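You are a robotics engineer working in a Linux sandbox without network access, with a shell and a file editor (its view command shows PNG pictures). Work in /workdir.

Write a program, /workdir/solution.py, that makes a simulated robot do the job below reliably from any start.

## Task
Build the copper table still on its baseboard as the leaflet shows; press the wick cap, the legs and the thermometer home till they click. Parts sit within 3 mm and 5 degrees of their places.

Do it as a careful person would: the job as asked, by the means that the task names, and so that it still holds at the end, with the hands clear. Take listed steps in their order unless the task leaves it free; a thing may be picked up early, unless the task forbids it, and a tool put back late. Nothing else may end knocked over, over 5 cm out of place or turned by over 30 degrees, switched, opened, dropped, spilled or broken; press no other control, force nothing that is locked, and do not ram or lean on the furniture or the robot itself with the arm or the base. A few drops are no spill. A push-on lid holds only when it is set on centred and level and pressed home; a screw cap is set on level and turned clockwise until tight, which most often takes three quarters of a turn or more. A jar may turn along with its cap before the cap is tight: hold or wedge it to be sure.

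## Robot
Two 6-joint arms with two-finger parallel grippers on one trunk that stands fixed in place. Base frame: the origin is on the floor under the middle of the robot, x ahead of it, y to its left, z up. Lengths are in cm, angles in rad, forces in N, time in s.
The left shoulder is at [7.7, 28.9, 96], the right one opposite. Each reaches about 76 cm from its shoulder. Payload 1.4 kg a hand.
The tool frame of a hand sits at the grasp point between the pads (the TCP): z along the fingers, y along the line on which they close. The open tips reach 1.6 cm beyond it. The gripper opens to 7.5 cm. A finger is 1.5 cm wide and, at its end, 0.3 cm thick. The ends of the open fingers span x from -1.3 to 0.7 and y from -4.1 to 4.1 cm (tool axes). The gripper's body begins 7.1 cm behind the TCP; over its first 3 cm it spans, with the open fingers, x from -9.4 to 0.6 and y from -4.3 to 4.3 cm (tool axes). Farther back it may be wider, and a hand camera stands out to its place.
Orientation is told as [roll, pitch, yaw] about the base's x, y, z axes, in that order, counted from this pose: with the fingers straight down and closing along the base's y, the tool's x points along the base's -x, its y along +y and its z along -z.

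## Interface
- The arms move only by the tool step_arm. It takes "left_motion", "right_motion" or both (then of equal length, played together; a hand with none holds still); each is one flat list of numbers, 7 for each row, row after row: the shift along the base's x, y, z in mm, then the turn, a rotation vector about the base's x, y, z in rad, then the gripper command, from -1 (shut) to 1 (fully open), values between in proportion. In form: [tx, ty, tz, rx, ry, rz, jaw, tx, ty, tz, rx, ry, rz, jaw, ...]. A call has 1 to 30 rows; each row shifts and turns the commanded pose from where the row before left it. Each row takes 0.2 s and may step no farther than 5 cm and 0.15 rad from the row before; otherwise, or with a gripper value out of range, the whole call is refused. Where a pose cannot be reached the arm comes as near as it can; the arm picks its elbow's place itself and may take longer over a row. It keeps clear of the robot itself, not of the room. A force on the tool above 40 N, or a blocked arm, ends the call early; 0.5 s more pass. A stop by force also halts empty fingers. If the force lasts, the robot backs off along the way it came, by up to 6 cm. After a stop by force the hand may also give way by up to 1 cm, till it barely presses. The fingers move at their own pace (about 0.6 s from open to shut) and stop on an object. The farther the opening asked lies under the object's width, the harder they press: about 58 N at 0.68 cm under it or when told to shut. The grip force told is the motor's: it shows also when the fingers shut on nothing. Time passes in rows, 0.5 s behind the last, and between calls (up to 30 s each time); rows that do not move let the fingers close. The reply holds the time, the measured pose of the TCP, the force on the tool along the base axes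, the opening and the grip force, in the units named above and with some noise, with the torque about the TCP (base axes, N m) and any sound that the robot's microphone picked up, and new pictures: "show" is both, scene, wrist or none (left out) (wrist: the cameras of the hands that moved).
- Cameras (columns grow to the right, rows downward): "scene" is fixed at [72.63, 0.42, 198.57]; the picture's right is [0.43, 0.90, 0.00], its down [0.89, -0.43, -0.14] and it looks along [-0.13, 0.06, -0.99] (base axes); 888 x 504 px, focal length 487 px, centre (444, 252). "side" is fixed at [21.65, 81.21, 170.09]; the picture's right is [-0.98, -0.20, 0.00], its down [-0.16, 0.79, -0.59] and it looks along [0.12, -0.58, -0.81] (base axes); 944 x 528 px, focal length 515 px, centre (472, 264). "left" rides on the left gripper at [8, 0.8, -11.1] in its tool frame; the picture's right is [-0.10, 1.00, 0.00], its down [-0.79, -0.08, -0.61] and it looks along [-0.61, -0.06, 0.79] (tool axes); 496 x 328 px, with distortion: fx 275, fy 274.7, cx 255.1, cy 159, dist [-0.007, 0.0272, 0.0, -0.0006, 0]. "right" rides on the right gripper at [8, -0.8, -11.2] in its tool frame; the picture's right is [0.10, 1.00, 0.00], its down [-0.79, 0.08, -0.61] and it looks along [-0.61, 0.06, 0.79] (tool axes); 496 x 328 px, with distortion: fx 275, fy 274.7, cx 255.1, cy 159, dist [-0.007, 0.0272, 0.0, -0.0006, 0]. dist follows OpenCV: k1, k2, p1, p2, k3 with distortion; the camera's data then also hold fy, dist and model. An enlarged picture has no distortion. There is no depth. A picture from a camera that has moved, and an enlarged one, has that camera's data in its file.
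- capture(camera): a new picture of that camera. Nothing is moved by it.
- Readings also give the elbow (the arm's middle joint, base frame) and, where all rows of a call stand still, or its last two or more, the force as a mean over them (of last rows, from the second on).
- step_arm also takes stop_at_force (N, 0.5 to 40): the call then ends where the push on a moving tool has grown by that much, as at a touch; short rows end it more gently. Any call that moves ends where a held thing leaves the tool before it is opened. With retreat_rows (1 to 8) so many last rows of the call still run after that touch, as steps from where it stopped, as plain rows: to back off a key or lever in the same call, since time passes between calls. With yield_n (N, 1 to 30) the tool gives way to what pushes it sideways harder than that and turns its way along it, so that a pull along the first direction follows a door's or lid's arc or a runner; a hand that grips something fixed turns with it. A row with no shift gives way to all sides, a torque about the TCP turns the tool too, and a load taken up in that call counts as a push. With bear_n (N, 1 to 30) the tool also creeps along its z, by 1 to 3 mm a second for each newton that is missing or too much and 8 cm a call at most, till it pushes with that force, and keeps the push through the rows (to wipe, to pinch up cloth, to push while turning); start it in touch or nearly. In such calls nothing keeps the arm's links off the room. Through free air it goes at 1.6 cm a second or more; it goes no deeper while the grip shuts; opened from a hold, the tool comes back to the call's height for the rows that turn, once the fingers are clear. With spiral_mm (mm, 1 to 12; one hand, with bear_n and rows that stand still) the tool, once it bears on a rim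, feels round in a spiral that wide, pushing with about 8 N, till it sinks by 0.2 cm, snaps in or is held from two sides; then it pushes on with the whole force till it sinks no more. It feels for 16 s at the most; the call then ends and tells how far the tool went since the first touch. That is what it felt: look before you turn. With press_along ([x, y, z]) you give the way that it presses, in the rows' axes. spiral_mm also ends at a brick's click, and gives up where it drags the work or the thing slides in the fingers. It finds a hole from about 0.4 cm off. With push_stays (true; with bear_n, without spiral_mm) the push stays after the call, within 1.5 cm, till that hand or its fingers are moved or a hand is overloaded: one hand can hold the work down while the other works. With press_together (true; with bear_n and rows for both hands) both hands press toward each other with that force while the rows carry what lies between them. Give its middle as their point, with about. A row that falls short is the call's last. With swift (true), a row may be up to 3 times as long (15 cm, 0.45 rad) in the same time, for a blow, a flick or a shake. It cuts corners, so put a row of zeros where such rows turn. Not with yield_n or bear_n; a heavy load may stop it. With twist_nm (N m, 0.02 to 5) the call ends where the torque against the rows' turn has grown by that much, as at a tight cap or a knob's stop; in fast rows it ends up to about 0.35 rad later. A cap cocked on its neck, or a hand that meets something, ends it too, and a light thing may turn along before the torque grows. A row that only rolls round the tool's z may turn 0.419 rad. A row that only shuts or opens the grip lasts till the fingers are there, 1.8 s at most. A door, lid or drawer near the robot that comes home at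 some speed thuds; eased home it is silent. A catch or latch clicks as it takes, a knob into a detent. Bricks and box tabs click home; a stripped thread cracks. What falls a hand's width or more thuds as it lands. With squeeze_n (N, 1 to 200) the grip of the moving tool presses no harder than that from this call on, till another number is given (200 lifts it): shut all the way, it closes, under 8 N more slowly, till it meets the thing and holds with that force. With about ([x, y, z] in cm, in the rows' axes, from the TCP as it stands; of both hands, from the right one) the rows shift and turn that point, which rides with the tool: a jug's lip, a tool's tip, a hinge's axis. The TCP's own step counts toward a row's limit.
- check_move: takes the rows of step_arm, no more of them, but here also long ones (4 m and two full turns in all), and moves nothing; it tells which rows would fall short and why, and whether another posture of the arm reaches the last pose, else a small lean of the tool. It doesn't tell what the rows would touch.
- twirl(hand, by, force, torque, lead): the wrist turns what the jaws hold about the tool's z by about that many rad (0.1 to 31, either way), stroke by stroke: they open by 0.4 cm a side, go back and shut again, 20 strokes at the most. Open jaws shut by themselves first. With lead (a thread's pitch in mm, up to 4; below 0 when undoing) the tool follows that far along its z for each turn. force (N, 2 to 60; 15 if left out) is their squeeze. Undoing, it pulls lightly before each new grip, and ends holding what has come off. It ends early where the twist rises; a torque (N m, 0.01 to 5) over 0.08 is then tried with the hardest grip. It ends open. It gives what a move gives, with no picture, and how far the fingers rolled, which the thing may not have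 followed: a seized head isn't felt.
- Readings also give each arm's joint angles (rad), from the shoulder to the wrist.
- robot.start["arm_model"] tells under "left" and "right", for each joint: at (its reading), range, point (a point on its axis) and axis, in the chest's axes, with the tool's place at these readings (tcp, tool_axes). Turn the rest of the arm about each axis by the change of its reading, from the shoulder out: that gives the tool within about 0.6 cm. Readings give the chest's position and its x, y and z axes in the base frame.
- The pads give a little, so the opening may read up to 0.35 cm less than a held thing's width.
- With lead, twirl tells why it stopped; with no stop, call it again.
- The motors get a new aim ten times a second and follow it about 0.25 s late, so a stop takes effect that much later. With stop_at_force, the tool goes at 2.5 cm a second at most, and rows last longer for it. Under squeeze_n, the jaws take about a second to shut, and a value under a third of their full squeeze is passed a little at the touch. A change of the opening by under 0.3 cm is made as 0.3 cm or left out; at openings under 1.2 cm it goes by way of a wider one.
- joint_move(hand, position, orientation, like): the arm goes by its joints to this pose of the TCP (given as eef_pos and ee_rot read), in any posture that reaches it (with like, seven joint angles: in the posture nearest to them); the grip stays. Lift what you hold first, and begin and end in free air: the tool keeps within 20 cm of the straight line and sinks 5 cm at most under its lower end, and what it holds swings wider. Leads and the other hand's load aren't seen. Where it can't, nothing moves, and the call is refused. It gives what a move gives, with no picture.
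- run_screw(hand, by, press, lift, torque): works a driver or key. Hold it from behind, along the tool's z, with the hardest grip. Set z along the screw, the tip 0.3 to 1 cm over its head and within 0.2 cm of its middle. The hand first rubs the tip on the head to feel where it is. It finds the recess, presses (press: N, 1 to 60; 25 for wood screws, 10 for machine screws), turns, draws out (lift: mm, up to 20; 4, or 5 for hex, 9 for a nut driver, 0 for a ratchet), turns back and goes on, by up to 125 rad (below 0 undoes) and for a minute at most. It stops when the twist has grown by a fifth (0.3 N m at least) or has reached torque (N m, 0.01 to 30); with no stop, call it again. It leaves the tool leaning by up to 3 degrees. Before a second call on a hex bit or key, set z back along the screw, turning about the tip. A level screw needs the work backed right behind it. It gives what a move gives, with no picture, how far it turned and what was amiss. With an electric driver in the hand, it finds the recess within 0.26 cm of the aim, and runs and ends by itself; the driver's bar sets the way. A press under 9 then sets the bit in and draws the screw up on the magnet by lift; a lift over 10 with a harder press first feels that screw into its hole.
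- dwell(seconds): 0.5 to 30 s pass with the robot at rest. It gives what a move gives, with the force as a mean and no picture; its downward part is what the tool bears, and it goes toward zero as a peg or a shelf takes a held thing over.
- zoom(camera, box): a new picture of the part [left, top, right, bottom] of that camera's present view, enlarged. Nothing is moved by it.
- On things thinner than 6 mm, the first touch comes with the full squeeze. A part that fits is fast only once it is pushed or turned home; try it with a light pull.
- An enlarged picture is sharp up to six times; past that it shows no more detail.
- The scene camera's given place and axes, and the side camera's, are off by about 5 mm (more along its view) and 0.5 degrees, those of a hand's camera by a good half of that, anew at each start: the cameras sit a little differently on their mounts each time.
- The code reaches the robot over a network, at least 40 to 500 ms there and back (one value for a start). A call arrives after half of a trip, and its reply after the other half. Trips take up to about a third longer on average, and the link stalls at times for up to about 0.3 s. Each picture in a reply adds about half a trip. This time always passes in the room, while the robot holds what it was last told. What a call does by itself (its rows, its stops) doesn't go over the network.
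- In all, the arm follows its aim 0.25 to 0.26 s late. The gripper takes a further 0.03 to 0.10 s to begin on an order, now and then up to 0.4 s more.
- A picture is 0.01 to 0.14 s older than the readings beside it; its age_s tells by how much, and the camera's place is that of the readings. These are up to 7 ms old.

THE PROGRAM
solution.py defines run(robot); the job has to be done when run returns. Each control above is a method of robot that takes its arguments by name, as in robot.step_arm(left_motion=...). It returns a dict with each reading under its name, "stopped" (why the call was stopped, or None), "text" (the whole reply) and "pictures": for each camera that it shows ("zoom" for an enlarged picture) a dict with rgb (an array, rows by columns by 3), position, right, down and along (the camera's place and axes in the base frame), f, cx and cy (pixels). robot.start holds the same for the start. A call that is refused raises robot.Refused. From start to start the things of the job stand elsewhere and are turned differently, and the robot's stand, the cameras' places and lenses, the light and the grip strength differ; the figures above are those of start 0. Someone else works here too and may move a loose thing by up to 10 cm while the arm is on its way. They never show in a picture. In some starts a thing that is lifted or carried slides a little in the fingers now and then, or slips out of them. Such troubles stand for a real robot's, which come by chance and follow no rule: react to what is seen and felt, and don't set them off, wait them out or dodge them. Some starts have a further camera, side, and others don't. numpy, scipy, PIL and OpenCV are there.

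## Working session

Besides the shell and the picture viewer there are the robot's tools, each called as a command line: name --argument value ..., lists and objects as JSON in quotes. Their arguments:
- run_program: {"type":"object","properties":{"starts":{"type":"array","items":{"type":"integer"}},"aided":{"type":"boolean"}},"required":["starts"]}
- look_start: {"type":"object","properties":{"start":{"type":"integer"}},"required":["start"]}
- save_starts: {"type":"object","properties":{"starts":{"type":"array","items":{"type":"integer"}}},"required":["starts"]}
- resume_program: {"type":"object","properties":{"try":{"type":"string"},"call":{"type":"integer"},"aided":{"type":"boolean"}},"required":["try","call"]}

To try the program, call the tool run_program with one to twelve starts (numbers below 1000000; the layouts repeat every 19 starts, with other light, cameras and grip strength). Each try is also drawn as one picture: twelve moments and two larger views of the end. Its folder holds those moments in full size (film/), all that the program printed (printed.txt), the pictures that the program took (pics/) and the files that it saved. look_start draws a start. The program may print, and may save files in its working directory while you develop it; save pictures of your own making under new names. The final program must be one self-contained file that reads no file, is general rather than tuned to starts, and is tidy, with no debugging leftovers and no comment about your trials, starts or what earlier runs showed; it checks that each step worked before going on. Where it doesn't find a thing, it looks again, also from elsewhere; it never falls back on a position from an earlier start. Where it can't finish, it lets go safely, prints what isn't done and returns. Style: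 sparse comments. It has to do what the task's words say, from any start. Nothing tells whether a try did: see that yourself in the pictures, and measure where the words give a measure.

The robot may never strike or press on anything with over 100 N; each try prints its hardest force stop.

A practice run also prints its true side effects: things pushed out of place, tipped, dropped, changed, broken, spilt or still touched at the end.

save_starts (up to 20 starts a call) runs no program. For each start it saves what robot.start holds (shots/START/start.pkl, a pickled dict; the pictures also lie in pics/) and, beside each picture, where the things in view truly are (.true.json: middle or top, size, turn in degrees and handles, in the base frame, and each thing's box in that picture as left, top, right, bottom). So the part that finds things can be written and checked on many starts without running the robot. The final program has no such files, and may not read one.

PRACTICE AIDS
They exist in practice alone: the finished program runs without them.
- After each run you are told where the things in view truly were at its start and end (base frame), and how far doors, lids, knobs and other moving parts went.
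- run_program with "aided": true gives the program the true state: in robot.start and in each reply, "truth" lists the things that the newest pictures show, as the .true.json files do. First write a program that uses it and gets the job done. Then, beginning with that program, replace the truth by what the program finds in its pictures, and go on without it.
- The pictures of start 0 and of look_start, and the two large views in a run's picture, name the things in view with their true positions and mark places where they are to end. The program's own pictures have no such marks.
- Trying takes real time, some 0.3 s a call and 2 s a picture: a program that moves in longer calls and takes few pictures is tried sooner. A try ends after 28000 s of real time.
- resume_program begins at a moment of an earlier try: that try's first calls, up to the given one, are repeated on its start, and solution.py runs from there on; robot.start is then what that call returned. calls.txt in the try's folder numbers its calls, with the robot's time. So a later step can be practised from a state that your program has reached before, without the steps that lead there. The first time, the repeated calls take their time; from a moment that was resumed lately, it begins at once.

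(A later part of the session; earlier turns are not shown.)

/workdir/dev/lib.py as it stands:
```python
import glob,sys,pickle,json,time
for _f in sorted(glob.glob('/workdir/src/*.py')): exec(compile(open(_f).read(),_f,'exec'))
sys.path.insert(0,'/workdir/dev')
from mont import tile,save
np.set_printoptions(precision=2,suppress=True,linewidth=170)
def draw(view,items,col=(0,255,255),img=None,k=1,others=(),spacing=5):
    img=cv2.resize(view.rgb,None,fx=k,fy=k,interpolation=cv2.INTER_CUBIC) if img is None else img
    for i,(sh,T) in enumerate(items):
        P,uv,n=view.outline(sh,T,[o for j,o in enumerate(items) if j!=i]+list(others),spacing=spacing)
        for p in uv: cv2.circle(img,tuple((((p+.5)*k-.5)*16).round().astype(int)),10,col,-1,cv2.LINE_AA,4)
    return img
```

```bash
cd /workdir && cat dev/x5.py && cat dev/hooks.py 2>/dev/null | head -220; ls dev; ls runs 2>/dev/null | tail -3; ls
```

```text
exec(open('/workdir/dev/lib.py').read()); exec(open('/workdir/dev/hooks.py').read())
_run=run
def run(robot):
    profile()
    try: _run(Spy(robot))
    except Exception: log(traceback.format_exc()); print('CRASH')
    signal.setitimer(signal.ITIMER_PROF,0)
    log('END real %.0f'%(time.time()-T0)); pickle.dump(REC,open('rec.pkl','wb')); pickle.dump(PROF,open('prof.pkl','wb'))
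# development wrapper: logging, overlays, checkpoints
import os,types,traceback,resource
LOG=open('log.txt','w'); T0=time.time(); CALLS=[0]; NOW=[0]; REC=[]
def log(*a):
    print('[%d %.0fs]'%(CALLS[0],NOW[0]),*[np.round(x,2) if isinstance(x,(float,np.ndarray,np.floating)) else x for x in a],file=LOG,flush=True)
def g6(d): return np.r_[np.round(d[:3]*10,1),np.round(d[3:]/DEG,1)]
class Spy:
    def __init__(s,robot): s.r=robot; s.start=robot.start; s.Refused=robot.Refused; s.truth={}
    def __getattr__(s,n):
        def f(**k):
            r=getattr(s.r,n)(**k); CALLS[0]+=1; NOW[0]=r.get('t',NOW[0])
            extra=[l for l in r['text'].split('\n') if not l.startswith(('t:','left_','right_','chest','truth','left joints allow','right joints allow','stops so far'))]
            if n=='step_arm':
                if r['stopped'] or extra: log('   step |',' / '.join([r['stopped'] or '']+extra)[:260])
            elif any('heard' in l for l in extra): log('   heard in',n,extra)
            return r
        return f
_seek=seek; SHOTS=[0]; DRAW=[True]
def seek(views,group,T,prior,others=(),guesses=None):
    f=_seek(views,group,T,prior,others,guesses); who=sys._getframe(1).f_code.co_name
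    if who=='refine': return f
    SHOTS[0]+=1; name=[k for k,s in SHAPES.items() if s is group[0][0]][0]
    log('    seek#%d'%SHOTS[0],who,name,'score %.2f n %d strain %.1f'%(f.score,f.count,f.strain),g6(gap(T,f.T)))
    if DRAW[0]:
        os.makedirs('fits',exist_ok=True)
        ims=[draw(v,[(s,f.T@L) for s,L in group],others=others,spacing=7) for v in views]
        cv2.imwrite('fits/%03d.jpg'%SHOTS[0],tile(ims,len(ims))[...,::-1],[1,85])
    return f
def after(cls,name,say):
    old=getattr(cls,name)
    def new(self,*a,**k):
        try: r=old(self,*a,**k)
        except Mishap as e: log('  !!',name,e); raise
        say(self,r,*a,**k); return r
    setattr(cls,name,new)
def _bear(s,r,T,F):
    R=s.link.readings; h=s.name; log('   bear',F,'dev',g6(gap(T@pose(PAD),s.T@pose(PAD))),'F',R[h+'_contact_force'],R[h+'_torque'],'lean %.0f'%np.degrees(np.arccos(np.clip(-T[2,2],-1,1))))
    REC.append(dict(tag='bear',F=F,hand=h,raw=s.motors(),lead=s.lead.copy(),force=R[h+'_contact_force'],torque=R[h+'_torque'],kind=s.load and s.load.kind))
after(Arm,'bear',_bear); after(Arm,'stroke',lambda s,r,T,F,sw: log('   stroke',F,r,'dev',g6(gap(T@pose(PAD),s.T@pose(PAD)))))
after(Arm,'lower',lambda s,r,depth,step: log('   lower',r,depth,'F',s.link.readings[s.name+'_contact_force']))
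after(Arm,'trim',lambda s,r,T,point=PAD: log('   trim',g6(gap(T@pose(point),s.T@pose(point)))))
_send=Arm.send
def send(s,aims,**k):
    a=dict(tag='send',who=sys._getframe(2).f_code.co_name+'/'+sys._getframe(3).f_code.co_name,hand=s.name,raw0=s.motors(),lead0=s.lead.copy(),aims=np.array(aims)); REC.append(a); r=_send(s,aims,**k); a['raw1']=s.motors(); return r
Arm.send=send
after(Job,'measure',lambda s,r,*a: log('   measure',g6(-r)))
after(Job,'enter',lambda s,r,*a: log('  enter',r))
after(Job,'press',lambda s,r,*a: log('  pressed',r))
after(Job,'carry',lambda s,r,arm,g: log('  carried',arm.load.kind,'w',arm.width,'lean %.0f'%np.degrees(np.arccos(-arm.T[2,2]))))
after(Job,'post',lambda s,r,*a: log('  post',r.name))
after(Job,'calibrate',lambda s,r: log('CAL',r,g6(gap(np.eye(4),s.arms[0].stand))[3:],[list(np.round(a.bias/DEG,1)) for a in s.arms][0][:0],*[np.r_[a.bias/DEG] for a in s.arms]))
after(Job,'choose',lambda s,r,p,*a: sys._getframe(2).f_code.co_name=='next_move' and log('  choose',p.kind,'%.2f'%r.cost,*(r.arm and (r.arm.name,'lean %.0f'%np.degrees(np.arccos(np.clip(-r.hold[2,2],-1,1))),'z %.1f'%apply(r.hold,PAD)[2]) or ())))
after(Job,'detour',lambda s,r,p,*a: log('  detour',p.kind,r[0],r[1].arm and np.r_[r[2][:3,3],r[2][2,2]]))
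after(Job,'take',lambda s,r,p,plan: log('  took',p.kind,'w',plan.arm.width,'local',g6(gap(pose(PAD),p.local@plan.hold@pose(PAD)))))
after(Job,'seat',lambda s,r,*a: log('SEATED',g6(r)))
after(Job,'find',lambda s,r,b,cam,sv: log('  find',b.kind,cam.name,type(sv).__name__,'sure' if b.sure else 'UNSURE',b.clarity,b.local is not None and np.r_[b.centre,b.T[2,2]]))
after(Job,'examine',lambda s,r,b,*a: log('  examined',b.kind,b.sure,np.r_[b.centre,b.T[:3,2]]))
after(Job,'glance',lambda s,r: log('  glance',*['%s%s %.2f'%('' if b.sure else '**',b.kind[:4],b.clarity) for b in s.besides()]))
after(Job,'set_down',lambda s,r,*a: log('  set down'))
after(Job,'recover',lambda s,r,*a: log('  recovered',[(a.width,a.load and a.load.kind) for a in s.arms]))
_adv=Job.advance
def advance(s,part,n):
    log('STEP',part.kind,n,'real %.0f cpu %.0f mem %.0f'%(time.time()-T0,time.process_time(),resource.getrusage(0).ru_maxrss/1024)); pickle.dump((CALLS[0],[(b.kind,b.local is not None and b.T,b.parent and s.things.index(b.parent) if isinstance(b.parent,Body) else None,b.sure,b.clarity,b.clicked) for b in s.things],[(a.bias,a.mount,a.stand,a.lead,a.loose,a.jaw) for a in s.arms],[c.drift for c in s.fixed],s.corners,{s.things.index(b):p for b,p in s.sockets.items()},[(c.lens.T,c.lens.f,c.lens.c,c.lens.size) for c in s.fixed+s.arms],[a.given_mount for a in s.arms]),open('state%d.pkl'%CALLS[0],'wb'))
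    try: _adv(s,part,n)
    except Mishap as e: log('MISHAP',e); raise
Job.advance=advance
NAMES={'still baseboard':'baseboard','spirit burner':'burner','wick cap':'cap','stand leg':'leg','stand ring':'ring','copper boiler':'boiler','herb sieve':'sieve','receiving glass':'glass','copper cooler':'cooler','copper coil':'coil','onion head':'head','dial thermometer':'thermometer','ring rest':'rest','drilled parts block':'block','leaflet':'leaflet'}
def from_truth(t):
    k=NAMES[t['name']]; T=pose([*t['centre'][:2],t['foot_top_z'][0]],rot(EZ*t['yaw']*DEG))
    return k,T@pose({'head':[-4.85,0,0],'cooler':[-1.9,0,0],'leaflet':[0,-9.65,0]}.get(k,[0,0,0]))

_respun=respun
def respun(views,part,others):
    T=_respun(views,part,others); log('   respun %.0f'%np.degrees(heading((inv(part.T)@T)[:,0]))); return T
def resumed(robot,path):
    calls,things,arms,drifts,corners,sockets,lenses,mounts=pickle.load(open(path,'rb')); CALLS[0]=calls
    st=dict(robot.dwell(seconds=0.5)); names=['scene','side'][:len(drifts)]+list(HANDS)
    st['pictures']={n:robot.capture(camera=n)['pictures'][n] for n in names}; robot.start=st
    j=Job(robot); j.corners=corners; j.calibrated=bool(sockets); j.sockets={j.things[i]:p for i,p in sockets.items()}
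    for c,d in zip(j.fixed,drifts): c.drift=d
    for a,s,m in zip(j.arms,arms,mounts): a.bias,a.mount,a.stand,a.lead,a.loose,a.jaw=s; a.given_mount=m; a.drift=a.stand
    for b,(k,T,p,sure,cl,ck) in zip(j.things,things): b.local=None if T is False else T; b.sure,b.clarity,b.clicked=sure,cl,ck
    Ts=[b.local for b in j.things]
    for b,T,t in zip(j.things,Ts,things):
        if t[2] is not None: b.parent,b.local=j.things[t[2]],inv(Ts[t[2]])@T
    return j
import signal
PROF=collections.Counter()
def _tick(sig,fr):
    seen=set()
    while fr: seen.add(fr.f_code.co_qualname); fr=fr.f_back
    PROF.update(seen)
def profile():
    try: signal.signal(signal.SIGPROF,_tick); signal.setitimer(signal.ITIMER_PROF,0.1,0.1)
    except Exception as e: log('no profiler',e)
__pycache__
armview.py
bench.py
bl.py
cal_obs.pkl
cal_sets.pkl
calib16.py
coil-1.pkl
coil1.pkl
coil_fit.py
coilp.pkl
drops.py
e0.py
e1.py
fake.py
finger_fit.py
hooks.py
j_job_old.py
lib.py
m4.py
mont.py
mos.py
parts_fit.py
plot.py
presses.py
replay.py
sc.py
sc2.py
sc3.py
sc4.py
scb.pkl
scq.pkl
shapefit.py
show.sh
side.py
sub.py
sv.py
sv_scene19.pkl
sv_scene20.pkl
sv_scene21.pkl
sv_scene22.pkl
sv_scene23.pkl
sv_scene24.pkl
sv_scene25.pkl
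sv_scene26.pkl
sv_scene27.pkl
sv_scene28.pkl
sv_scene29.pkl
sv_scene30.pkl
sv_scene31.pkl
sv_scene32.pkl
sv_scene33.pkl
sv_scene34.pkl
sv_scene35.pkl
sv_scene36.pkl
sv_scene37.pkl
sv_side19.pkl
sv_side23.pkl
sv_side28.pkl
sv_side29.pkl
sv_side33.pkl
t.py
t2.py
th.py
tumble.py
x1.py
x2.py
x3.py
x4.py
x5.py
x6.py
x7.py
028_start69
028_start70
028_start71
dev
fits
look.py
pics
rect.py
runs
shots
solution.py
src
src_024
src_025
src_026
src_027
src_028
start0
starts.txt
```

```bash
cd /workdir && cat dev/bench.py; cat src/g_room.py | head -90; cat /tmp/t5.py
```

```text
exec(open('/workdir/dev/replay.py').read()); exec(open('/workdir/dev/drops.py').read())
def case(run,kind,c,b,a,st,M):
    j=state(run,st); cam=j.fixed[0]
    class Rb:
        Refused=Exception; n=a-1
        def nxt(s,**k):
            s.n+=1; f=M[s.n]; return dict(text='',pictures={os.path.basename(f)[:-4].split('_')[1]:picture(f)})
        capture=zoom=nxt
    cam.link.robot=Rb(); w=cam.whole(); v=cam.mosaic(w)
    part=next(p for p in j.parts if p.kind==kind and not j.board.bears(p))
    return j,part,v,View(picture(M[b]),w.T),w

# ---------------------------------------------------------------- things, and the room between them

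class Body:
    """A thing whose pose is kept relative to what carries it; `clarity` is how well it showed when last seen."""

    def __init__(self, kind, T=None):
        self.kind, self.shape, self.parent, self.local = kind, SHAPES[kind], None, T
        self.sure, self.clarity, self.clicked, self.width, self.before = False, 0, False, 0, None
        self.faint = 0.68 if kind == "glass" else 1

    def put(self, T, parent=None):
        self.parent, self.local = parent, T if parent is None else inv(parent.T) @ T

    def bears(self, body):
        return body is self or isinstance(body.parent, Body) and self.bears(body.parent)

    @property
    def T(self):
        return self.local if self.parent is None else self.parent.T @ self.local

    @property
    def centre(self):
        return apply(self.T, self.shape.centre)


def solids(bodies):
    return [(body.shape, body.T) for body in bodies]


def finger_section(z):
    """How thick a finger is, and where its back edge lies."""
    return (np.interp(z, [-7.1, -4.3, -1.5, -0.8, 1.6], [2.65, 1.84, 0.67, 0.55, 0.3]),
            np.interp(z, [-5.5, -4.3, 1.6], [-9.4, -5.8, -0.7]))


def finger_balls():
    for z in (1.45, 1, 0.5, 0, -0.55, -1.15, -1.8, -2.6, -3.5, -4.6, -6):
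        thick, back = finger_section(z)
        for x in np.linspace(back + thick / 2, 0.7 - thick / 2, int((0.7 - back) / max(0.6, 0.8 * thick)) + 2):
            yield from ((x, side * thick / 2, z, thick / 2) for side in (-1, 1))


FINGERS = np.array(list(finger_balls()))
PALM = np.array([(x, y, -8.6, 2) for x in (-7.9, -5.5, -3.2, -0.9) for y in (-2.8, 0, 2.8)]
                + [(-4.4, 0, z, 3.6) for z in (-12, -15, -18)] + [(-8, 0, -13, 2.8)]
                + [(x, 0, -12, 1.5) for x in (0.5, 2.5, 4.5, 6.5)] + [(8.6, y, -11.9, 2.3) for y in (-0.7, 0.7)])
# Spheres along the arm: between which two points of its skeleton, how far along, and their radius.
BONES = ([(0, 1, u, 4.8) for u in (0.65, 0.85, 1)] + [(2, 3, u, 4.8) for u in np.linspace(0, 1, 7)]
         + [(3, 4, 0.5, 4.6), (3, 4, 1, 4.4), (3, 5, 0.7, 4), (3, 5, 1, 4.7)])
LINKS = np.array([np.eye(6)[[a, b]].T @ [1 - u, u] for a, b, u, _ in BONES])
RADII = np.r_[FINGERS[:, 3], PALM[:, 3], np.array(BONES)[:, 3]]
SPREAD = np.outer(np.r_[np.sign(FINGERS[:, 1]), np.zeros(len(PALM))], EY) / 2
GLOBE = unit([p for p in itertools.product(np.linspace(-1, 1, 5), repeat=3) if max(map(abs, p)) == 1])
TRUNK = cKDTree(Shape(box((-10, -45, 79), (18.2, 45, 88)), box((-10, -12, 88), (6, 12, 150)),
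                      *[Lathe([(0, 88), (7, 88), (7, 99), (4, 103), (0, 103)], p[:2]) for p in ROOT.values()], grain=1.5).cloud)


def skeleton(name, q):
    """The tool's pose; the shoulder, the elbow, the forearm's two ends, the wrist and the motor on top of it."""
    T, joints, axes = chain(name, q)
    _, shoulder, elbow, end, wrist, _ = np.moveaxis(joints, -2, 0)
    crank = elbow + 0.057 * (end - elbow) + 0.231 * np.cross(end - elbow, axes[..., 1, :])
    return T, np.stack([shoulder, elbow, crank, end, wrist, wrist + 5.5 * axes[..., 4, :]], -2)


def balls(arm, q, width):
    """The middles of spheres that wrap the fingers, the hand and the arm."""
    T, points = skeleton(arm.name, q)
    hand = np.r_[FINGERS, PALM][:, :3] + np.multiply.outer(width, SPREAD)
    return apply(arm.drift, np.concatenate([apply(T, hand), LINKS @ points], -2))


def trunk_gap(arm, q):
    return (TRUNK.query(balls(arm, q, 4)[..., 80:, :], distance_upper_bound=9)[0] - RADII[80:]).min(-1)


@functools.lru_cache
def gripper(width):
    fingers = [Hull([(x, side * (width / 2 + u), z) for z in span for u in (-0.03, finger_section(z)[0] + 0.08)
                     for x in (0.78, finger_section(z)[1] - 0.08)])
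               for side in (-1, 1) for span in ((1.5, -1.5), (-1.5, -5.5, -7.1))]
    return Shape(*fingers, box((-9.4, -4.3, -10.1), (0.6, 4.3, -7.1)), grain=2)


def screens(arm, own=False, q=None, width=None):
    """What an arm hides from a camera."""
    T, points = skeleton(arm.name, arm.q if q is None else q)
    out = [(gripper(round(arm.width if width is None else width, 1)), arm.drift @ T)]
    if not own:
exec(open('/workdir/dev/bench.py').read())
cases=[('027_start56',313,'leg',[33.15,13.93,74.6],[.98,.21,.02]),('027_start56',317,'leg',[33.0,13.9,74.6],[.98,.21,.02]),('027_start56',320,'leg',[33.1,13.9,74.6],[.98,.21,.02]),
('027_start56',401,'leg',[53.74,-33.85,74.55],[-.27,.96,0]),('027_start57',454,'leg',[67.66,-5.33,74.56],[-.23,.97,0]),
('027_start59',287,'leg',[54.37,-12.56,74.51],[-.54,-.84,0]),('027_start63',413,'leg',[72.2,-10.92,74.58],[.87,.5,0]),
('027_start60',667,'glass',[54.33,-15.2,75.91],[-.57,.82,0]),('027_start60',672,'glass',[54.33,-15.2,75.91],[-.57,.82,0]),('027_start60',720,'glass',[54.33,-15.2,75.91],[-.57,.82,0]),('027_start60',724,'glass',[54.33,-15.2,75.91],[-.57,.82,0])]
ims=[]
for run,call,kind,c,ax in cases:
    M=picmap(run); st=max(x for x in (int(re.findall(r'state(\d+)',f)[0]) for f in glob.glob('/workdir/runs/%s/state*.pkl'%run)) if x<=call)
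    j=state(run,st); call=max(x for x in M if x<=call); pic=picture(M[call]); GG=camera_pose(pic)
    def mk(a):
        v=View(pic,a.placed(GG)); return v
    views=[mk(a) for a in j.arms]; part=Body(kind); Rr=rot(swing(EZ,unit(ax))); T=pose(np.array(c)-Rr@part.shape.centre,Rr); F=pose(c)
    fits=[seek([v],[(part.shape,inv(F)@T)],F,doubt_at_rest(T,0.5,3)) for v in views]; i=int(np.argmax([f.score for f in fits])); v=views[i]; T=fits[i].T@inv(F)@T
    t0=time.time(); U=end_for_end(v,part,T,()); F=pose(apply(U,part.shape.centre)); g=Fit([v],[(part.shape,inv(F)@U)],F,doubt_at_rest(U,0.3,2)); U=g.T@inv(F)@U
    print(run,call,kind,'%.2f -> %.2f'%(fits[i].score,g.score),'flip' if T[:3,2]@U[:3,2]<0 else 'same',apply(U,part.shape.centre)-apply(T,part.shape.centre),U[:3,2],'%.1fs'%(time.time()-t0))
    vv=v.around(F[:3,3],part.shape.radius); ims.append(cv2.resize(draw(vv,[(part.shape,U)],k=2,spacing=9),(400,400)))
cv2.imwrite('/workdir/pics/m.jpg',tile(ims,4)[...,::-1])
```

```bash
cd /workdir && cat dev/replay.py; grep -n "STEP\|MISHAP\|SEATED\|pressed\|heard" runs/028_start64/log.txt | head -80
```

```text
exec(open('/workdir/dev/armview.py').read())
def served(run,call):
    """a robot whose pictures are those from the given call on"""
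    class Rb:
        Refused=Exception; n=call
        def nxt(s,**k):
            s.n+=1; f=glob.glob('/workdir/runs/%s/pics/%03d_*.png'%(run,s.n))[0]
            return dict(text='',pictures={os.path.basename(f)[:-4].split('_')[1]:picture(f)})
        capture=zoom=nxt
    return Rb()
def mosaic_at(run,call,camera):
    old=camera.link.robot; camera.link.robot=served(run,call); w=camera.whole(); v=camera.mosaic(w); camera.link.robot=old; v.plain=w; return v
def state(run,call):
    j=from_state('runs/%s/state%d.pkl'%(run,call)); st=pickle.load(open('/workdir/runs/%s/state%d.pkl'%(run,call),'rb'))
    j.link.start=dict(pictures={n:picture(f) for n in ('scene','side') for f in glob.glob('/workdir/runs/%s/pics/000_%s.png'%(run,n))})
    j.fixed=[Camera(j.link,n) for n in j.link.start['pictures']]
    for c,d in zip(j.fixed,st[3]): c.drift=d
    for a in j.arms:
        T=forward(a.name,PARK[a.name]); j.link.readings[a.name+'_eef_pos']=T[:3,3]; j.link.readings[a.name+'_ee_rot']=Rotation.from_matrix(T[:3,:3]@DOWN).as_euler('xyz')
    return j
16:[12 8s] STEP burner 0 real 493 cpu 130 mem 399
32:[51 116s] STEP burner 1 real 598 cpu 147 mem 399
71:[78 169s]   pressed True
77:[87 191s] SEATED [-0.6  0.1  0.5  0.   0.1 -0.1]
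79:[93 191s] STEP cap 0 real 704 cpu 170 mem 399
133:[130 244s]    step |  / heard: snap
136:[131 245s]   pressed True
142:[140 263s] SEATED [ 0.4  0.4 -0.   0.3  0.  -0. ]
144:[146 263s] STEP leg 0 real 812 cpu 189 mem 399
258:[206 357s]    step |  / heard: snap
261:[207 358s]   pressed True
267:[216 379s] SEATED [ 0.3  0.6 -0.2  0.3 -0.2 -0. ]
269:[222 379s] STEP leg 0 real 973 cpu 222 mem 399
465:[322 559s] MISHAP the leg is not seen in the fingers
468:[332 575s] STEP leg 1 real 1255 cpu 276 mem 399
502:[344 611s] MISHAP the leg is not seen in the fingers
505:[354 626s] STEP leg 2 real 1333 cpu 289 mem 399
523:[373 662s] MISHAP the leg is not where it was
535:[394 694s] STEP leg 3 real 1422 cpu 308 mem 399
587:[426 768s]    step |  / heard: snap
590:[427 770s]   pressed True
596:[437 792s] SEATED [-0.2 -0.3  0.2 -0.1  0.  -0. ]
598:[443 792s] STEP leg 0 real 1580 cpu 349 mem 399
692:[492 874s] MISHAP the leg is not seen in the fingers
695:[502 891s] STEP leg 1 real 1719 cpu 372 mem 399
767:[537 951s]   pressed True
773:[546 972s] SEATED [-13.  -10.1 -30.5  -2.2   4.   -0.1]
777:[563 972s] STEP ring -1 real 1854 cpu 400 mem 399
820:[595 1036s]   pressed True
826:[604 1057s] SEATED [-0.5  0.3  0.2 -0.4 -0.9  0.1]
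830:[621 1057s] STEP boiler -1 real 1999 cpu 429 mem 399
909:[681 1144s]   pressed True
915:[690 1167s] SEATED [ 0.4  0.1  1.8  0.5  0.  -0.6]
920:[707 1167s] STEP sieve -1 real 2281 cpu 507 mem 414
972:[750 1262s]   pressed False
1158:[874 1431s] MISHAP the sieve does not go in
1161:[884 1445s] STEP sieve 0 real 2721 cpu 630 mem 414
1222:[949 1544s]   pressed False
1277:[984 1590s]   pressed False
1410:[1074 1712s]   pressed False
1412:[1075 1719s] MISHAP the sieve does not go in
1415:[1085 1733s] STEP sieve 1 real 3159 cpu 754 mem 414
1533:[1173 1844s]   pressed True
1534:[1176 1853s]    step |  / heard: thud, thud, thud, thud
1540:[1182 1868s] SEATED [-3.7 -0.2 -4.3  0.3  2.1  0.1]
1551:[1202 1915s] STEP boiler 0 real 3447 cpu 873 mem 416
1552:[1202 1915s] MISHAP the boiler has shifted under the parts on it
1557:[1219 1915s] STEP boiler 1 real 3468 cpu 879 mem 416
1558:[1219 1915s] MISHAP the boiler has shifted under the parts on it
1563:[1236 1915s] STEP boiler 2 real 3487 cpu 885 mem 416
1564:[1236 1915s] MISHAP the boiler has shifted under the parts on it
1569:[1253 1915s] STEP boiler 3 real 3508 cpu 892 mem 416
1570:[1253 1915s] MISHAP the boiler has shifted under the parts on it
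1575:[1270 1915s] STEP boiler 4 real 3529 cpu 898 mem 416
1576:[1270 1915s] MISHAP the boiler has shifted under the parts on it
1581:[1287 1915s] STEP boiler 5 real 3550 cpu 905 mem 416
1582:[1287 1915s] MISHAP the boiler has shifted under the parts on it
1587:[1304 1915s] STEP boiler 6 real 3571 cpu 911 mem 416
1588:[1304 1915s] MISHAP the boiler has shifted under the parts on it
1593:[1321 1915s] STEP boiler 7 real 3591 cpu 917 mem 416
1594:[1321 1915s] MISHAP the boiler has shifted under the parts on it
```

```bash
cd /workdir && sed -n '269,330p;598,776p' runs/028_start64/log.txt | cut -c1-150
```

```text
[222 379s] STEP leg 0 real 973 cpu 222 mem 399
[222 379s]   choose leg 0.36 right lean 16 z 6.5
[225 389s]     seek#158 spot leg score 0.65 n 103 strain 0.5 [ 1.   0.5 -0.6  0.3 -0.   0. ]
[226 390s]    trim [ 0.5  0.1  2.  -0.4 -0.4 -0.1]
[228 392s]     seek#159 spot leg score 0.72 n 115 strain 0.1 [ 0.1 -0.1 -0.4  0.1 -0.1  0. ]
[229 394s]    trim [ 0.2  0.9 -0.6  0.1 -0.2 -0.1]
[232 397s]     seek#160 gauge leg score 0.50 n 78 strain 1.0 [-0.6 -0.3 -0.8 -0.7  3.4  0. ]
[232 397s]     seek#161 gauge leg score 0.52 n 75 strain 2.9 [-1.3 -0.4 -4.   0.3 -0.7  0. ]
[232 397s]     seek#162 gauge leg score 0.52 n 77 strain 2.2 [ 2.4  0.3  2.4 -0.3 -1.8  0. ]
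[232 397s]     seek#163 gauge leg score 0.59 n 72 strain 5.0 [2.9 0.4 4.5 0.2 2.2 0. ]
[232 397s]     seek#164 gauge leg score 0.43 n 70 strain 0.4 [ 1.1  0.1 -0.1  0.7 -0.9 -0. ]
[232 397s]     seek#165 gauge leg score 0.46 n 73 strain 0.9 [ 1.9  0.2  1.3  0.4 -0.2 -0. ]
[232 397s]   took leg w 0.86 local [-3.2  0.1 -0.3 -0.4 -4.8 -0.1]
[234 401s]     seek#166 gauge leg score 0.53 n 79 strain 0.6 [-0.6 -0.1 -0.4 -2.5  4.5  0.1]
[234 401s]     seek#167 gauge leg score 0.52 n 84 strain 0.4 [ 0.1  0.3 -2.2 -0.6  0.8  0.1]
[234 401s]     seek#168 gauge leg score 0.48 n 80 strain 2.4 [-2.8 -1.1 -5.  -1.8  2.1  0.2]
[234 401s]     seek#169 gauge leg score 0.45 n 83 strain 0.9 [ 2.2  1.1 -1.5  0.2 -3.   0.1]
[234 401s]     seek#170 gauge leg score 0.46 n 85 strain 1.0 [ 0.5  0.3 -3.5  0.3 -2.5  0.1]
[234 401s]     seek#171 gauge leg score 0.57 n 81 strain 0.5 [-0.8  0.2  0.1 -1.2  2.8  0.1]
[236 404s]     seek#172 gauge leg score 0.54 n 97 strain 0.5 [ 0.8  0.3 -0.7 -2.3  3.8  0. ]
[236 404s]     seek#173 gauge leg score 0.58 n 99 strain 0.1 [ 0.6  0.   0.2 -0.8  1.4 -0.1]
[236 404s]     seek#174 gauge leg score 0.50 n 96 strain 0.4 [ 0.8  0.  -1.9 -0.1 -1.3  0. ]
[236 404s]     seek#175 gauge leg score 0.47 n 94 strain 0.7 [-1.9 -0.7  0.8 -1.9  5.1 -0. ]
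[236 404s]     seek#176 gauge leg score 0.53 n 98 strain 0.9 [-1.3 -0.6  0.5 -2.5  6.3 -0.1]
[236 404s]     seek#177 gauge leg score 0.53 n 101 strain 0.5 [ 1.1  0.2 -1.5  0.6 -2.8  0. ]
[238 406s]     seek#178 gauge leg score 0.56 n 100 strain 0.8 [-2.2 -0.1  1.3  1.  -4.   0.1]
[238 406s]     seek#179 gauge leg score 0.55 n 107 strain 1.3 [-4.1 -0.9 -1.1  0.3  1.2  0.1]
[238 406s]     seek#180 gauge leg score 0.41 n 93 strain 1.4 [-3.5 -0.2 -0.3 -0.9  4.4  0.2]
[238 406s]     seek#181 gauge leg score 0.49 n 108 strain 1.2 [-3.2 -0.4  2.6  0.4  0.7  0.1]
[238 406s]     seek#182 gauge leg score 0.54 n 109 strain 1.3 [-3.6 -0.3 -0.7 -0.8  3.9  0.1]
[238 406s]     seek#183 gauge leg score 0.48 n 109 strain 1.1 [-2.2 -0.2  1.6  1.7 -5.6  0.1]
[238 406s]   carried leg w 0.86 lean 9
[239 414s]   post left
[240 414s]     seek#184 register cap score 0.64 n 514 strain 0.2 [ 0.6 -0.2 -0.2 -0.1 -0.   0. ]
[241 414s]     seek#185 register cap score 0.65 n 354 strain 0.9 [-0.3  1.4 -0.6  0.1  0.1 -0.1]
[241 414s]     seek#186 measure leg score 0.19 n 73 strain 0.9 [ 1.3  0.4 -2.  -0.  -0.  -0. ]
[241 414s]     seek#187 gauge leg score 0.41 n 163 strain 2.0 [-2.2 -0.8 -2.6  0.7 -2.  -0. ]
[241 414s]     seek#188 gauge leg score 0.31 n 178 strain 2.5 [-3.7 -0.8  2.3  0.9 -0.7  0.2]
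[241 414s]     seek#189 gauge leg score 0.40 n 163 strain 1.1 [-1.9 -0.7  0.6  0.7 -2.  -0. ]
[241 414s]     seek#190 gauge leg score 0.30 n 177 strain 3.6 [-5.  -1.3 -2.   0.7 -0.4  0.1]
[241 414s]     seek#191 gauge leg score 0.40 n 149 strain 0.1 [ 0.6  0.1 -0.2 -0.3  0.8 -0. ]
[241 414s]     seek#192 gauge leg score 0.31 n 178 strain 9.4 [-6.1 -1.3 -2.3 -0.6  6.1  0.2]
[241 414s]    measure [ 6.4  3.3 27.3  1.8 -5.8  0.4]
[243 421s]    trim [ 1.1  0.3  0.8 -0.1  0.1 -0.2]
[244 421s]     seek#193 register cap score 0.64 n 590 strain 1.7 [ 1.1  0.5 -2.  -0.1  0.1 -0.1]
[245 421s]     seek#194 register cap score 0.69 n 429 strain 0.3 [ 0.2  0.8  0.1 -0.   0.1 -0.1]
[245 421s]     seek#195 measure leg score 0.08 n 87 strain 0.2 [-0.4 -0.1  0.8 -0.  -0.  -0. ]
[245 421s]     seek#196 gauge leg score 0.42 n 181 strain 6.4 [-3.  -0.8 -0.1 -0.7  1.9  0. ]
[245 421s]    measure [-6.7 -2.3 23.6 -0.7  1.9 -0.1]
[246 426s]    trim [ 0.1  0.4  1.5 -0.3  1.4 -0.2]
[247 426s]     seek#197 register cap score 0.67 n 565 strain 0.1 [-0.3 -0.3  0.4 -0.   0.  -0. ]
[248 426s]     seek#198 register cap score 0.69 n 429 strain 0.0 [ 0.   0.3  0.1 -0.  -0.  -0. ]
[248 426s]     seek#199 measure leg score 0.11 n 83 strain 0.9 [-0.9 -0.4  2.   0.   0.  -0. ]
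[248 426s]     seek#200 gauge leg score 0.39 n 204 strain 2.3 [ 1.2 -0.   0.5  0.6 -1.7  0. ]
[248 426s]    measure [ 3.6  1.5 21.6  0.4 -0.3 -0.2]
[249 429s]    trim [ 0.9  0.4  0.3  0.2  0.4 -0.2]
[250 429s]     seek#201 register cap score 0.65 n 592 strain 1.2 [-0.5  0.   2.1  0.  -0.  -0. ]
[251 429s]     seek#202 register cap score 0.69 n 426 strain 0.0 [-0.2  0.2 -0.  -0.   0.  -0. ]
[251 429s]     seek#203 measure leg score 0.14 n 87 strain 0.1 [-0.3 -0.1  0.5 -0.  -0.  -0. ]
[251 429s]     seek#204 gauge leg score 0.38 n 203 strain 1.0 [ 0.  -0.1  0.   0.5 -1.3  0. ]
[251 429s]    measure [ 3.4  1.1 15.7  0.7 -0.9 -0.1]
[252 434s]    trim [-0.9 -0.8 -1.8  0.4  0.3  0.1]
[443 792s] STEP leg 0 real 1580 cpu 349 mem 399
[443 792s]   choose leg 0.26 right lean 16 z 5.0
[445 800s]     seek#374 spot leg score 0.69 n 103 strain 0.4 [ 0.   0.3 -0.7  0.2 -0.1  0. ]
[446 802s]    trim [-2.6 -0.1 -4.3 -0.5  1.4  0.2]
[448 804s]     seek#375 spot leg score 0.77 n 116 strain 0.2 [ 0.5 -0.   0.2  0.1  0.   0. ]
[449 805s]    trim [ 0.4 -0.3 -2.2  0.1 -0.3 -0.1]
[450 808s]    trim [ 2.3 -0.3  1.7  0.1 -0.5 -0.1]
[451 809s]    trim [-0.3  0.9  0.7  0.4  0.2  0. ]
[454 812s]     seek#376 gauge leg score 0.57 n 60 strain 0.1 [ 0.7 -0.1 -0.   0.1 -0.2 -0. ]
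[454 812s]     seek#377 gauge leg score 0.44 n 59 strain 1.2 [ 1.5 -0.2  2.2 -0.3  0.1  0. ]
[454 812s]     seek#378 gauge leg score 0.52 n 65 strain 1.6 [ 1.3 -0.1  2.6 -0.7  0.9  0.1]
[454 812s]     seek#379 gauge leg score 0.46 n 72 strain 1.4 [ 0.1  0.6 -1.  -0.7 -3.6 -0.1]
[454 812s]     seek#380 gauge leg score 0.44 n 62 strain 2.2 [ 1.8  0.5  2.5 -0.8  1.2 -0.1]
[454 812s]     seek#381 gauge leg score 0.59 n 67 strain 0.9 [ 0.9 -0.3 -1.5  0.7 -1.5  0.1]
[454 812s]   took leg w 0.88 local [-1.2 -0.3 -2.6 -0.8 -8.7  0.1]
[456 817s]     seek#382 gauge leg score 0.56 n 62 strain 1.5 [-1.1 -0.9 -2.7 -5.3  5.2  0. ]
[456 817s]     seek#383 gauge leg score 0.55 n 67 strain 1.4 [ 1.3  1.8  2.6 -3.6  3.9 -0. ]
[456 817s]     seek#384 gauge leg score 0.51 n 68 strain 1.1 [-0.5  0.1  1.5 -4.3  5.6 -0. ]
[456 817s]     seek#385 gauge leg score 0.59 n 60 strain 0.3 [ 0.2  0.5  0.9 -1.7  0.9  0.1]
[456 817s]     seek#386 gauge leg score 0.55 n 76 strain 0.5 [-1.  -0.9 -2.2 -0.6  1.3 -0. ]
[456 817s]     seek#387 gauge leg score 0.51 n 72 strain 1.2 [-1.6 -0.7  0.1 -4.   5.  -0. ]
[458 820s]     seek#388 gauge leg score 0.47 n 71 strain 0.4 [-0.   0.1 -2.2 -1.7  2.2 -0.1]
[458 820s]     seek#389 gauge leg score 0.53 n 82 strain 0.2 [ 0.   0.3 -1.3  1.  -1.3  0. ]
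[458 820s]     seek#390 gauge leg score 0.52 n 80 strain 1.2 [-1.2 -0.7 -2.9 -3.1  5.1 -0.1]
[458 820s]     seek#391 gauge leg score 0.45 n 79 strain 0.9 [ 1.   0.9 -1.3  3.2 -5.   0.1]
[458 820s]     seek#392 gauge leg score 0.54 n 85 strain 0.8 [-1.8 -0.9 -2.4 -0.5  1.9 -0. ]
[458 820s]     seek#393 gauge leg score 0.47 n 72 strain 0.5 [ 0.6  0.5 -1.9  1.4 -2.9  0.1]
[460 823s]     seek#394 gauge leg score 0.56 n 91 strain 0.1 [ 0.4  0.7  0.6  1.6 -1.2  0. ]
[460 823s]     seek#395 gauge leg score 0.47 n 101 strain 1.0 [-1.7 -0.8  1.4  1.1 -0.4 -0. ]
[460 823s]     seek#396 gauge leg score 0.55 n 94 strain 0.2 [-0.3 -0.   0.7 -2.3  2.1 -0.1]
[460 823s]     seek#397 gauge leg score 0.56 n 90 strain 0.1 [ 0.2  0.3 -1.   0.9 -0.8  0. ]
[460 823s]     seek#398 gauge leg score 0.43 n 96 strain 1.8 [-2.4 -1.3 -0.4 -2.4  1.8 -0.2]
[460 823s]     seek#399 gauge leg score 0.53 n 91 strain 1.0 [ 0.5  1.4  2.6  3.3 -2.4  0.1]
[460 823s]   carried leg w 0.88 lean 5
[461 831s]   post left
[462 831s]     seek#400 register cap score 0.64 n 621 strain 0.3 [ 0.7 -0.4 -0.2  0.  -0.  -0.1]
[463 831s]     seek#401 register cap score 0.69 n 378 strain 0.3 [ 0.5  0.2 -0.6 -0.  -0.1  0.1]
[463 831s]     seek#402 measure leg score 0.30 n 56 strain 1.2 [ 0.8  1.  -1.9  0.   0.   0. ]
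[463 831s]     seek#403 gauge leg score 0.47 n 133 strain 0.3 [ 0.7  1.1  0.3 -0.9  0.6 -0. ]
[463 831s]     seek#404 gauge leg score 0.37 n 152 strain 3.8 [-1.7 -1.2  3.4 -3.   2.7 -0.1]
[463 831s]     seek#405 gauge leg score 0.35 n 161 strain 5.9 [-2.  -1.4  0.1 -4.5  4.5 -0.1]
[463 831s]     seek#406 gauge leg score 0.44 n 141 strain 7.6 [-1.5 -1.7  6.4 -3.5  3.1 -0.1]
[463 831s]     seek#407 gauge leg score 0.47 n 133 strain 0.3 [ 0.7  1.1  0.3 -0.9  0.6 -0. ]
[463 831s]     seek#408 gauge leg score 0.37 n 153 strain 1.7 [ 0.5  1.7  3.  -0.4  0.7 -0. ]
[463 831s]    measure [ 3.   8.4 31.2  1.6 -0.8  0.1]
[465 837s]    trim [-1.3 -1.5  0.9 -0.5  0.7 -0.1]
[466 837s]     seek#409 register cap score 0.67 n 720 strain 1.4 [ 0.7  1.5 -1.5 -0.   0.   0.1]
[467 837s]     seek#410 register cap score 0.70 n 437 strain 0.0 [ 0.   0.2  0.1 -0.1  0.   0. ]
[467 837s]     seek#411 measure leg score 0.11 n 74 strain 0.0 [-0. -0.  0.  0. -0.  0.]
[467 837s]     seek#412 gauge leg score 0.36 n 158 strain 0.4 [-0.1  0.1  0.9 -0.3 -0.  -0. ]
[467 837s]    measure [-2.1 -3.3 23.5 -0.7  0.6 -0.2]
[468 842s]    trim [ 1.2  0.2 -0.7  0.1 -0.1  0.1]
[469 842s]     seek#413 register cap score 0.66 n 714 strain 0.0 [ 0.2 -0.  -0.1 -0.  -0.  -0. ]
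[470 842s]     seek#414 register cap score 0.69 n 444 strain 0.0 [ 0.1  0.1  0.  -0.  -0.   0. ]
[470 842s]     seek#415 measure leg score 0.36 n 71 strain 0.9 [ 0.7  1.  -1.9  0.  -0.  -0. ]
[470 842s]     seek#416 gauge leg score 0.45 n 157 strain 0.1 [ 0.2  0.2  0.1 -0.3  0.2 -0. ]
[470 842s]    measure [ 1.6  1.1 15.7 -0.1  0.2  0.1]
[471 847s]    trim [ 0.4  0.4  0.3  0.1 -0.1  0.1]
[472 847s]     seek#417 register cap score 0.66 n 712 strain 1.2 [ 0.7  1.  -1.7 -0.  -0.  -0. ]
[473 847s]     seek#418 register cap score 0.69 n 441 strain 0.0 [ 0.2  0.1 -0.1 -0.  -0.   0. ]
[473 847s]     seek#419 measure leg score 0.34 n 74 strain 3.7 [ 1.5  1.9 -3.7  0.   0.   0. ]
[473 847s]     seek#420 gauge leg score 0.46 n 161 strain 0.1 [ 0.3  0.1  0.1 -0.2  0.1 -0. ]
[473 847s]    measure [ 1.3  1.2 15.6  0.   0.1  0.1]
[474 850s]    trim [ 1.1  1.   0.9  0.2 -0.1  0. ]
[475 850s]     seek#421 register cap score 0.65 n 716 strain 5.3 [ 1.4  2.1 -3.8  0.   0.   0. ]
[476 850s]     seek#422 register cap score 0.69 n 447 strain 0.0 [ 0.1  0.1  0.1 -0.  -0.   0. ]
[476 850s]     seek#423 measure leg score 0.30 n 71 strain 3.5 [ 1.5  1.9 -3.7  0.   0.   0. ]
[476 850s]     seek#424 gauge leg score 0.46 n 158 strain 1.2 [ 0.2  0.4 -1.6  0.1 -0.1  0. ]
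[476 850s]    measure [ 1.4  1.3 16.   0.2 -0.2 -0. ]
[477 854s]    trim [-0.3 -0.7 -0.5  0.  -0.1  0.3]
[478 854s]     seek#425 register cap score 0.65 n 716 strain 4.2 [ 1.1  1.8 -3.5  0.   0.  -0. ]
[479 854s]     seek#426 register cap score 0.69 n 442 strain 0.0 [ 0.1  0.  -0.   0.   0.  -0. ]
[479 854s]     seek#427 measure leg score 0.23 n 73 strain 6.7 [ 2.   2.3 -4.4 -0.   0.   0. ]
[479 854s]     seek#428 gauge leg score 0.41 n 156 strain 0.9 [ 0.5  1.1  0.2 -0.5  0.4 -0. ]
[479 854s]    measure [ 0.5  0.4 15.4 -0.5  0.3  0.3]
[483 858s]    lower True 1.54 F [0.2, 0.3, -0.2]
[484 858s]     seek#429 register cap score 0.65 n 691 strain 7.6 [ 2.4  2.3 -4.4 -0.  -0.  -0. ]
[485 858s]     seek#430 register cap score 0.69 n 432 strain 0.0 [ 0.  0. -0.  0. -0. -0.]
[485 858s]     seek#431 measure leg score 0.11 n 56 strain 0.1 [ 0.3  0.4 -0.7  0.   0.  -0. ]
[485 858s]     seek#432 gauge leg score 0.34 n 126 strain 6.1 [ 2.1  2.8 -0.1  0.9 -0.7  0. ]
[485 858s]    measure [ 0.6  1.6  5.2  0.3 -0.2  0.3]
[485 858s]   enter True
[486 861s]    bear 3 dev [-3.  -2.7 -7.4 -0.9  1.1 -0. ] F [-1.6, -1.3, -0.8] [0.0, 0.0, 0.0] lean 4
[487 864s]    stroke 16 True dev [ -7.9  -5.8 -17.4  -1.8   2.4  -0.1]
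[488 868s]    stroke 21 True dev [ -7.7  -5.5 -16.1  -1.6   2.2  -0.2]
[489 873s]    stroke 26 True dev [ -6.1  -4.1 -10.1  -1.    1.6  -0.2]
[490 874s]    bear 0 dev [-0.4  0.1 -0.   0.1  0.1  0. ] F [1.1, 1.5, -0.7] [-0.05, 0.0, -0.02] lean 2
[491 874s]     seek#433 register burner score 0.62 n 588 strain 0.4 [ 0.4  0.3 -1.   0.1  0.1  0. ]
[492 874s]     seek#434 register burner score 0.69 n 417 strain 0.1 [ 0.2 -0.2 -0.4  0.1 -0.   0. ]
[492 874s]     seek#435 measure leg score 0.12 n 38 strain 0.0 [-0.  -0.   0.1 -0.  -0.   0. ]
[492 874s]     seek#436 gauge leg score 0.22 n 78 strain 0.6 [-0.   0.8  0.5  0.2  0.2  0. ]
[492 874s]   !! measure the leg is not seen in the fingers
[492 874s]   !! press the leg is not seen in the fingers
[492 874s]   !! seat the leg is not seen in the fingers
[492 874s] MISHAP the leg is not seen in the fingers
[494 879s]   recovered [(2.27, None), (0.88, 'leg')]
[500 891s]   glance leaf 0.81 base 0.80 bloc 0.87 ring 0.72 boil 0.60 head 0.68 cool 0.65 siev 0.70 burn 0.57 cap 0.00 coil 0.69 ther 0.51 leg 0.00 le
[502 891s] STEP leg 1 real 1719 cpu 372 mem 399
[504 898s]     seek#437 gauge leg score 0.50 n 83 strain 0.5 [-2.  -1.3  0.5 -1.8  2.1 -0.1]
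[504 898s]     seek#438 gauge leg score 0.46 n 88 strain 0.8 [-2.2 -0.7  1.4 -0.5 -0.5  0.2]
[504 898s]     seek#439 gauge leg score 0.50 n 83 strain 0.5 [-2.  -1.3  0.5 -1.8  2.  -0.1]
[504 898s]     seek#440 gauge leg score 0.42 n 96 strain 4.2 [-4.8 -2.5 -1.1 -6.6  8.6  0. ]
[504 898s]     seek#441 gauge leg score 0.46 n 93 strain 1.0 [-1.8 -0.5  0.8  1.8 -4.5  0.3]
[504 898s]     seek#442 gauge leg score 0.44 n 89 strain 1.2 [-3.  -1.2  1.8 -0.3 -0.3  0.2]
[506 901s]     seek#443 gauge leg score 0.51 n 83 strain 0.7 [-0.8 -1.  -2.1 -1.9  3.  -0.1]
[506 901s]     seek#444 gauge leg score 0.47 n 89 strain 1.4 [-1.1 -0.5  1.6 -4.3  7.2 -0.1]
[506 901s]     seek#445 gauge leg score 0.49 n 90 strain 0.2 [-0.2 -0.1  1.1 -1.2  2.  -0. ]
[506 901s]     seek#446 gauge leg score 0.42 n 92 strain 0.4 [ 1.3  1.   1.  -1.1  0.6  0.1]
[506 901s]     seek#447 gauge leg score 0.44 n 90 strain 2.0 [-3.3 -1.4  0.6 -3.5  6.4 -0. ]
[506 901s]     seek#448 gauge leg score 0.53 n 88 strain 0.8 [-1.3 -1.2 -1.  -2.3  4.5 -0.2]
[508 904s]     seek#449 gauge leg score 0.56 n 86 strain 0.4 [ 0.5  0.4  0.2  2.9 -4.   0.1]
[508 904s]     seek#450 gauge leg score 0.57 n 87 strain 0.2 [ 0.2  0.  -1.  -1.2  2.4 -0. ]
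[508 904s]     seek#451 gauge leg score 0.54 n 91 strain 0.4 [ 0.   0.4  1.8  0.8 -0.   0.1]
[508 904s]     seek#452 gauge leg score 0.44 n 90 strain 0.5 [-0.7  0.2  0.5 -1.   2.2  0.1]
[508 904s]     seek#453 gauge leg score 0.55 n 87 strain 0.8 [ 0.6  0.6  1.3  3.7 -5.1  0.2]
[508 904s]     seek#454 gauge leg score 0.32 n 100 strain 0.1 [ 1.   0.7 -0.2  0.1 -0.3  0. ]
[508 904s]   carried leg w 0.88 lean 8
[509 912s]   post left
[510 912s]     seek#455 register cap score 0.59 n 646 strain 0.1 [ 0.5 -0.3  0.1  0.  -0.  -0. ]
[511 912s]     seek#456 register cap score 0.66 n 481 strain 0.3 [ 0.8  0.7 -0.1  0.  -0.1  0. ]
[511 912s]     seek#457 measure leg score 0.29 n 52 strain 0.2 [ 0.4  0.3 -0.8  0.  -0.  -0. ]
[511 912s]     seek#458 gauge leg score 0.44 n 129 strain 0.6 [-0.9  0.2 -0.9  0.5 -0.8  0.1]
[511 912s]     seek#459 gauge leg score 0.30 n 157 strain 4.4 [-3.6 -0.9  0.5 -0.7  3.1  0.4]
[511 912s]     seek#460 gauge leg score 0.41 n 134 strain 3.1 [-1.5 -0.2 -1.6 -2.1  3.8  0. ]
[511 912s]     seek#461 gauge leg score 0.05 n 118 strain 0.9 [-1.   0.1  1.5  0.1 -1.  -0.3]
[511 912s]     seek#462 gauge leg score 0.38 n 145 strain 2.7 [-1.8 -0.1  0.6 -1.7  3.3  0.1]
[511 912s]     seek#463 gauge leg score 0.39 n 117 strain 2.4 [-1.8 -0.7  0.4 -2.   3.6  0. ]
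[511 912s]    measure [ 6.8  6.2 28.7  3.4 -4.7  0.2]
[513 920s]    trim [ 1.  -0.9  0.5 -0.2  0.1 -0. ]
[514 920s]     seek#464 register cap score 0.62 n 755 strain 0.6 [ 0.6  0.6 -1.1  0.   0.1 -0. ]
[515 920s]     seek#465 register cap score 0.66 n 576 strain 0.1 [ 0.   0.3  0.  -0.  -0.   0.1]
[515 920s]     seek#466 measure leg score 0.22 n 69 strain 1.7 [ 1.4  1.  -2.6 -0.   0.  -0. ]
[515 920s]     seek#467 gauge leg score 0.36 n 153 strain 0.1 [ 0.2 -0.   0.1  0.1  0.2 -0. ]
[515 920s]    measure [ 1.7 -0.5 19.1 -0.2  0.3  0. ]
[516 923s]    trim [ 0.4  1.  -0.3 -0.1  0.9  0.1]
[517 923s]     seek#468 register cap score 0.61 n 759 strain 2.3 [ 0.9  1.3 -2.4 -0.  -0.   0.1]
[518 923s]     seek#469 register cap score 0.66 n 572 strain 0.0 [-0.   0.1  0.1 -0.   0.   0. ]
[518 923s]     seek#470 measure leg score 0.19 n 71 strain 1.2 [ 1.2  0.9 -2.3  0.  -0.  -0. ]
[518 923s]     seek#471 gauge leg score 0.36 n 158 strain 2.2 [-0.1  0.1 -2.   0.2 -0.7  0. ]
[518 923s]    measure [ 1.4  1.  16.   0.2  0.2 -0. ]
[519 926s]    trim [ 0.8  0.5 -1.   0.1  0.3  0. ]
[520 926s]     seek#472 register cap score 0.62 n 757 strain 1.7 [ 0.8  0.9 -2.3 -0.   0.   0. ]
[521 926s]     seek#473 register cap score 0.66 n 568 strain 0.0 [ 0.1  0.1 -0.   0.  -0.   0. ]
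[521 926s]     seek#474 measure leg score 0.26 n 71 strain 1.5 [ 1.2  0.9 -2.6  0.  -0.  -0. ]
[521 926s]     seek#475 gauge leg score 0.36 n 160 strain 0.1 [-0.1  0.2 -0.2 -0.1  0.   0. ]
[521 926s]    measure [ 1.   0.7 15.6  0.1  0.3  0. ]
[522 930s]    trim [ 0.7  0.5 -0.7  0.   0.4  0. ]
[523 930s]     seek#476 register cap score 0.62 n 755 strain 2.2 [ 1.1  1.1 -2.5  0.   0.   0. ]
[524 930s]     seek#477 register cap score 0.67 n 569 strain 0.0 [ 0.2  0.2 -0.2  0.  -0.   0. ]
[524 930s]     seek#478 measure leg score 0.26 n 71 strain 1.6 [ 1.3  1.  -2.7  0.  -0.  -0. ]
[524 930s]     seek#479 gauge leg score 0.37 n 159 strain 0.2 [-0.   0.3 -0.1 -0.3  0.2  0. ]
[524 930s]    measure [ 0.5  0.2 15.6 -0.3  0.6 -0. ]
[528 935s]    lower True 1.56 F [0.4, 0.4, -0.3]
[529 935s]     seek#480 register cap score 0.63 n 714 strain 3.7 [ 2.2  0.5 -3.   0.   0.  -0.1]
[530 935s]     seek#481 register cap score 0.67 n 564 strain 0.0 [ 0.  -0.1 -0.1  0.  -0.  -0. ]
[530 935s]     seek#482 measure leg score 0.16 n 53 strain 4.0 [ 2.   1.5 -4.1 -0.   0.   0. ]
[530 935s]     seek#483 gauge leg score 0.32 n 129 strain 0.6 [ 0.5 -0.5  0.  -0.3  0.3 -0. ]
[530 935s]    measure [-0.2  0.4  0.2 -0.6  1.1  0. ]
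[530 935s]   enter True
[531 938s]    bear 3 dev [-1.3 -1.2 -6.  -0.4  0.5  0.1] F [2.4, 1.8, 0.5] [-0.04, 0.01, 0.01] lean 2
[532 941s]    stroke 16 True dev [ -4.8  -4.4 -17.2  -1.6   1.9  -0. ]
[533 945s]    stroke 21 True dev [ -4.1  -3.9 -15.1  -1.3   1.5  -0. ]
[534 950s]    stroke 26 True dev [ -5.2  -4.8 -16.   -1.4   1.7  -0.1]
[535 951s]    bear 0 dev [-0.9 -0.7  0.1 -0.2  0.2 -0. ] F [-0.9, 0.1, -0.5] [-0.01, -0.02, 0.02] lean 2
[536 951s]     seek#484 register burner score 0.61 n 432 strain 4.8 [ 1.4  2.  -3.6 -0.1  0.   0. ]
[537 951s]     seek#485 register burner score 0.65 n 537 strain 0.0 [ 0.1  0.3 -0.  -0.   0.   0. ]
[537 951s]     seek#486 measure leg score 0.10 n 34 strain 0.1 [-0.3 -0.2  0.6 -0.   0.  -0. ]
[537 951s]     seek#487 gauge leg score 0.28 n 100 strain 1.2 [-0.9 -0.5  0.2 -0.1  1.  -0. ]
[537 951s]    measure [-13.  -10.1 -30.5  -2.2   4.   -0.1]
[537 951s]   pressed True
[541 957s]     seek#488 register burner score 0.60 n 541 strain 0.0 [-0.1  0.2  0.   0.   0.   0. ]
[542 957s]     seek#489 register burner score 0.67 n 615 strain 0.3 [-0.1 -1.1 -0.  -0.1 -0.   0. ]
[543 957s]     seek#490 register burner score 0.70 n 1138 strain 0.2 [ 0.  -0.   0.4  0.1  0.  -0. ]
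[544 957s]     seek#491 register burner score 0.73 n 1018 strain 0.0 [ 0.   0.1 -0.1 -0.1 -0.  -0. ]
[544 957s]     seek#492 seat leg score 0.12 n 262 strain 7.3 [ 2.4 -4.8  0.6  0.7  0.1 -0.1]
[546 972s] SEATED [-13.  -10.1 -30.5  -2.2   4.   -0.1]
[550 972s]   glance leaf 0.81 base 0.79 bloc 0.87 ring 0.72 boil 0.59 head 0.67 cool 0.65 siev 0.68 burn 0.56 cap 0.00 coil 0.69 ther 0.50 leg 0.00 le
[551 972s]     seek#493 register baseboard score 0.70 n 1230 strain 0.4 [-0.1  0.2 -1.8 -0.2  0.1  0. ]
[561 972s]   find leg scene Changes sure 0 [34.1  -7.02 77.79  1.  ]
```

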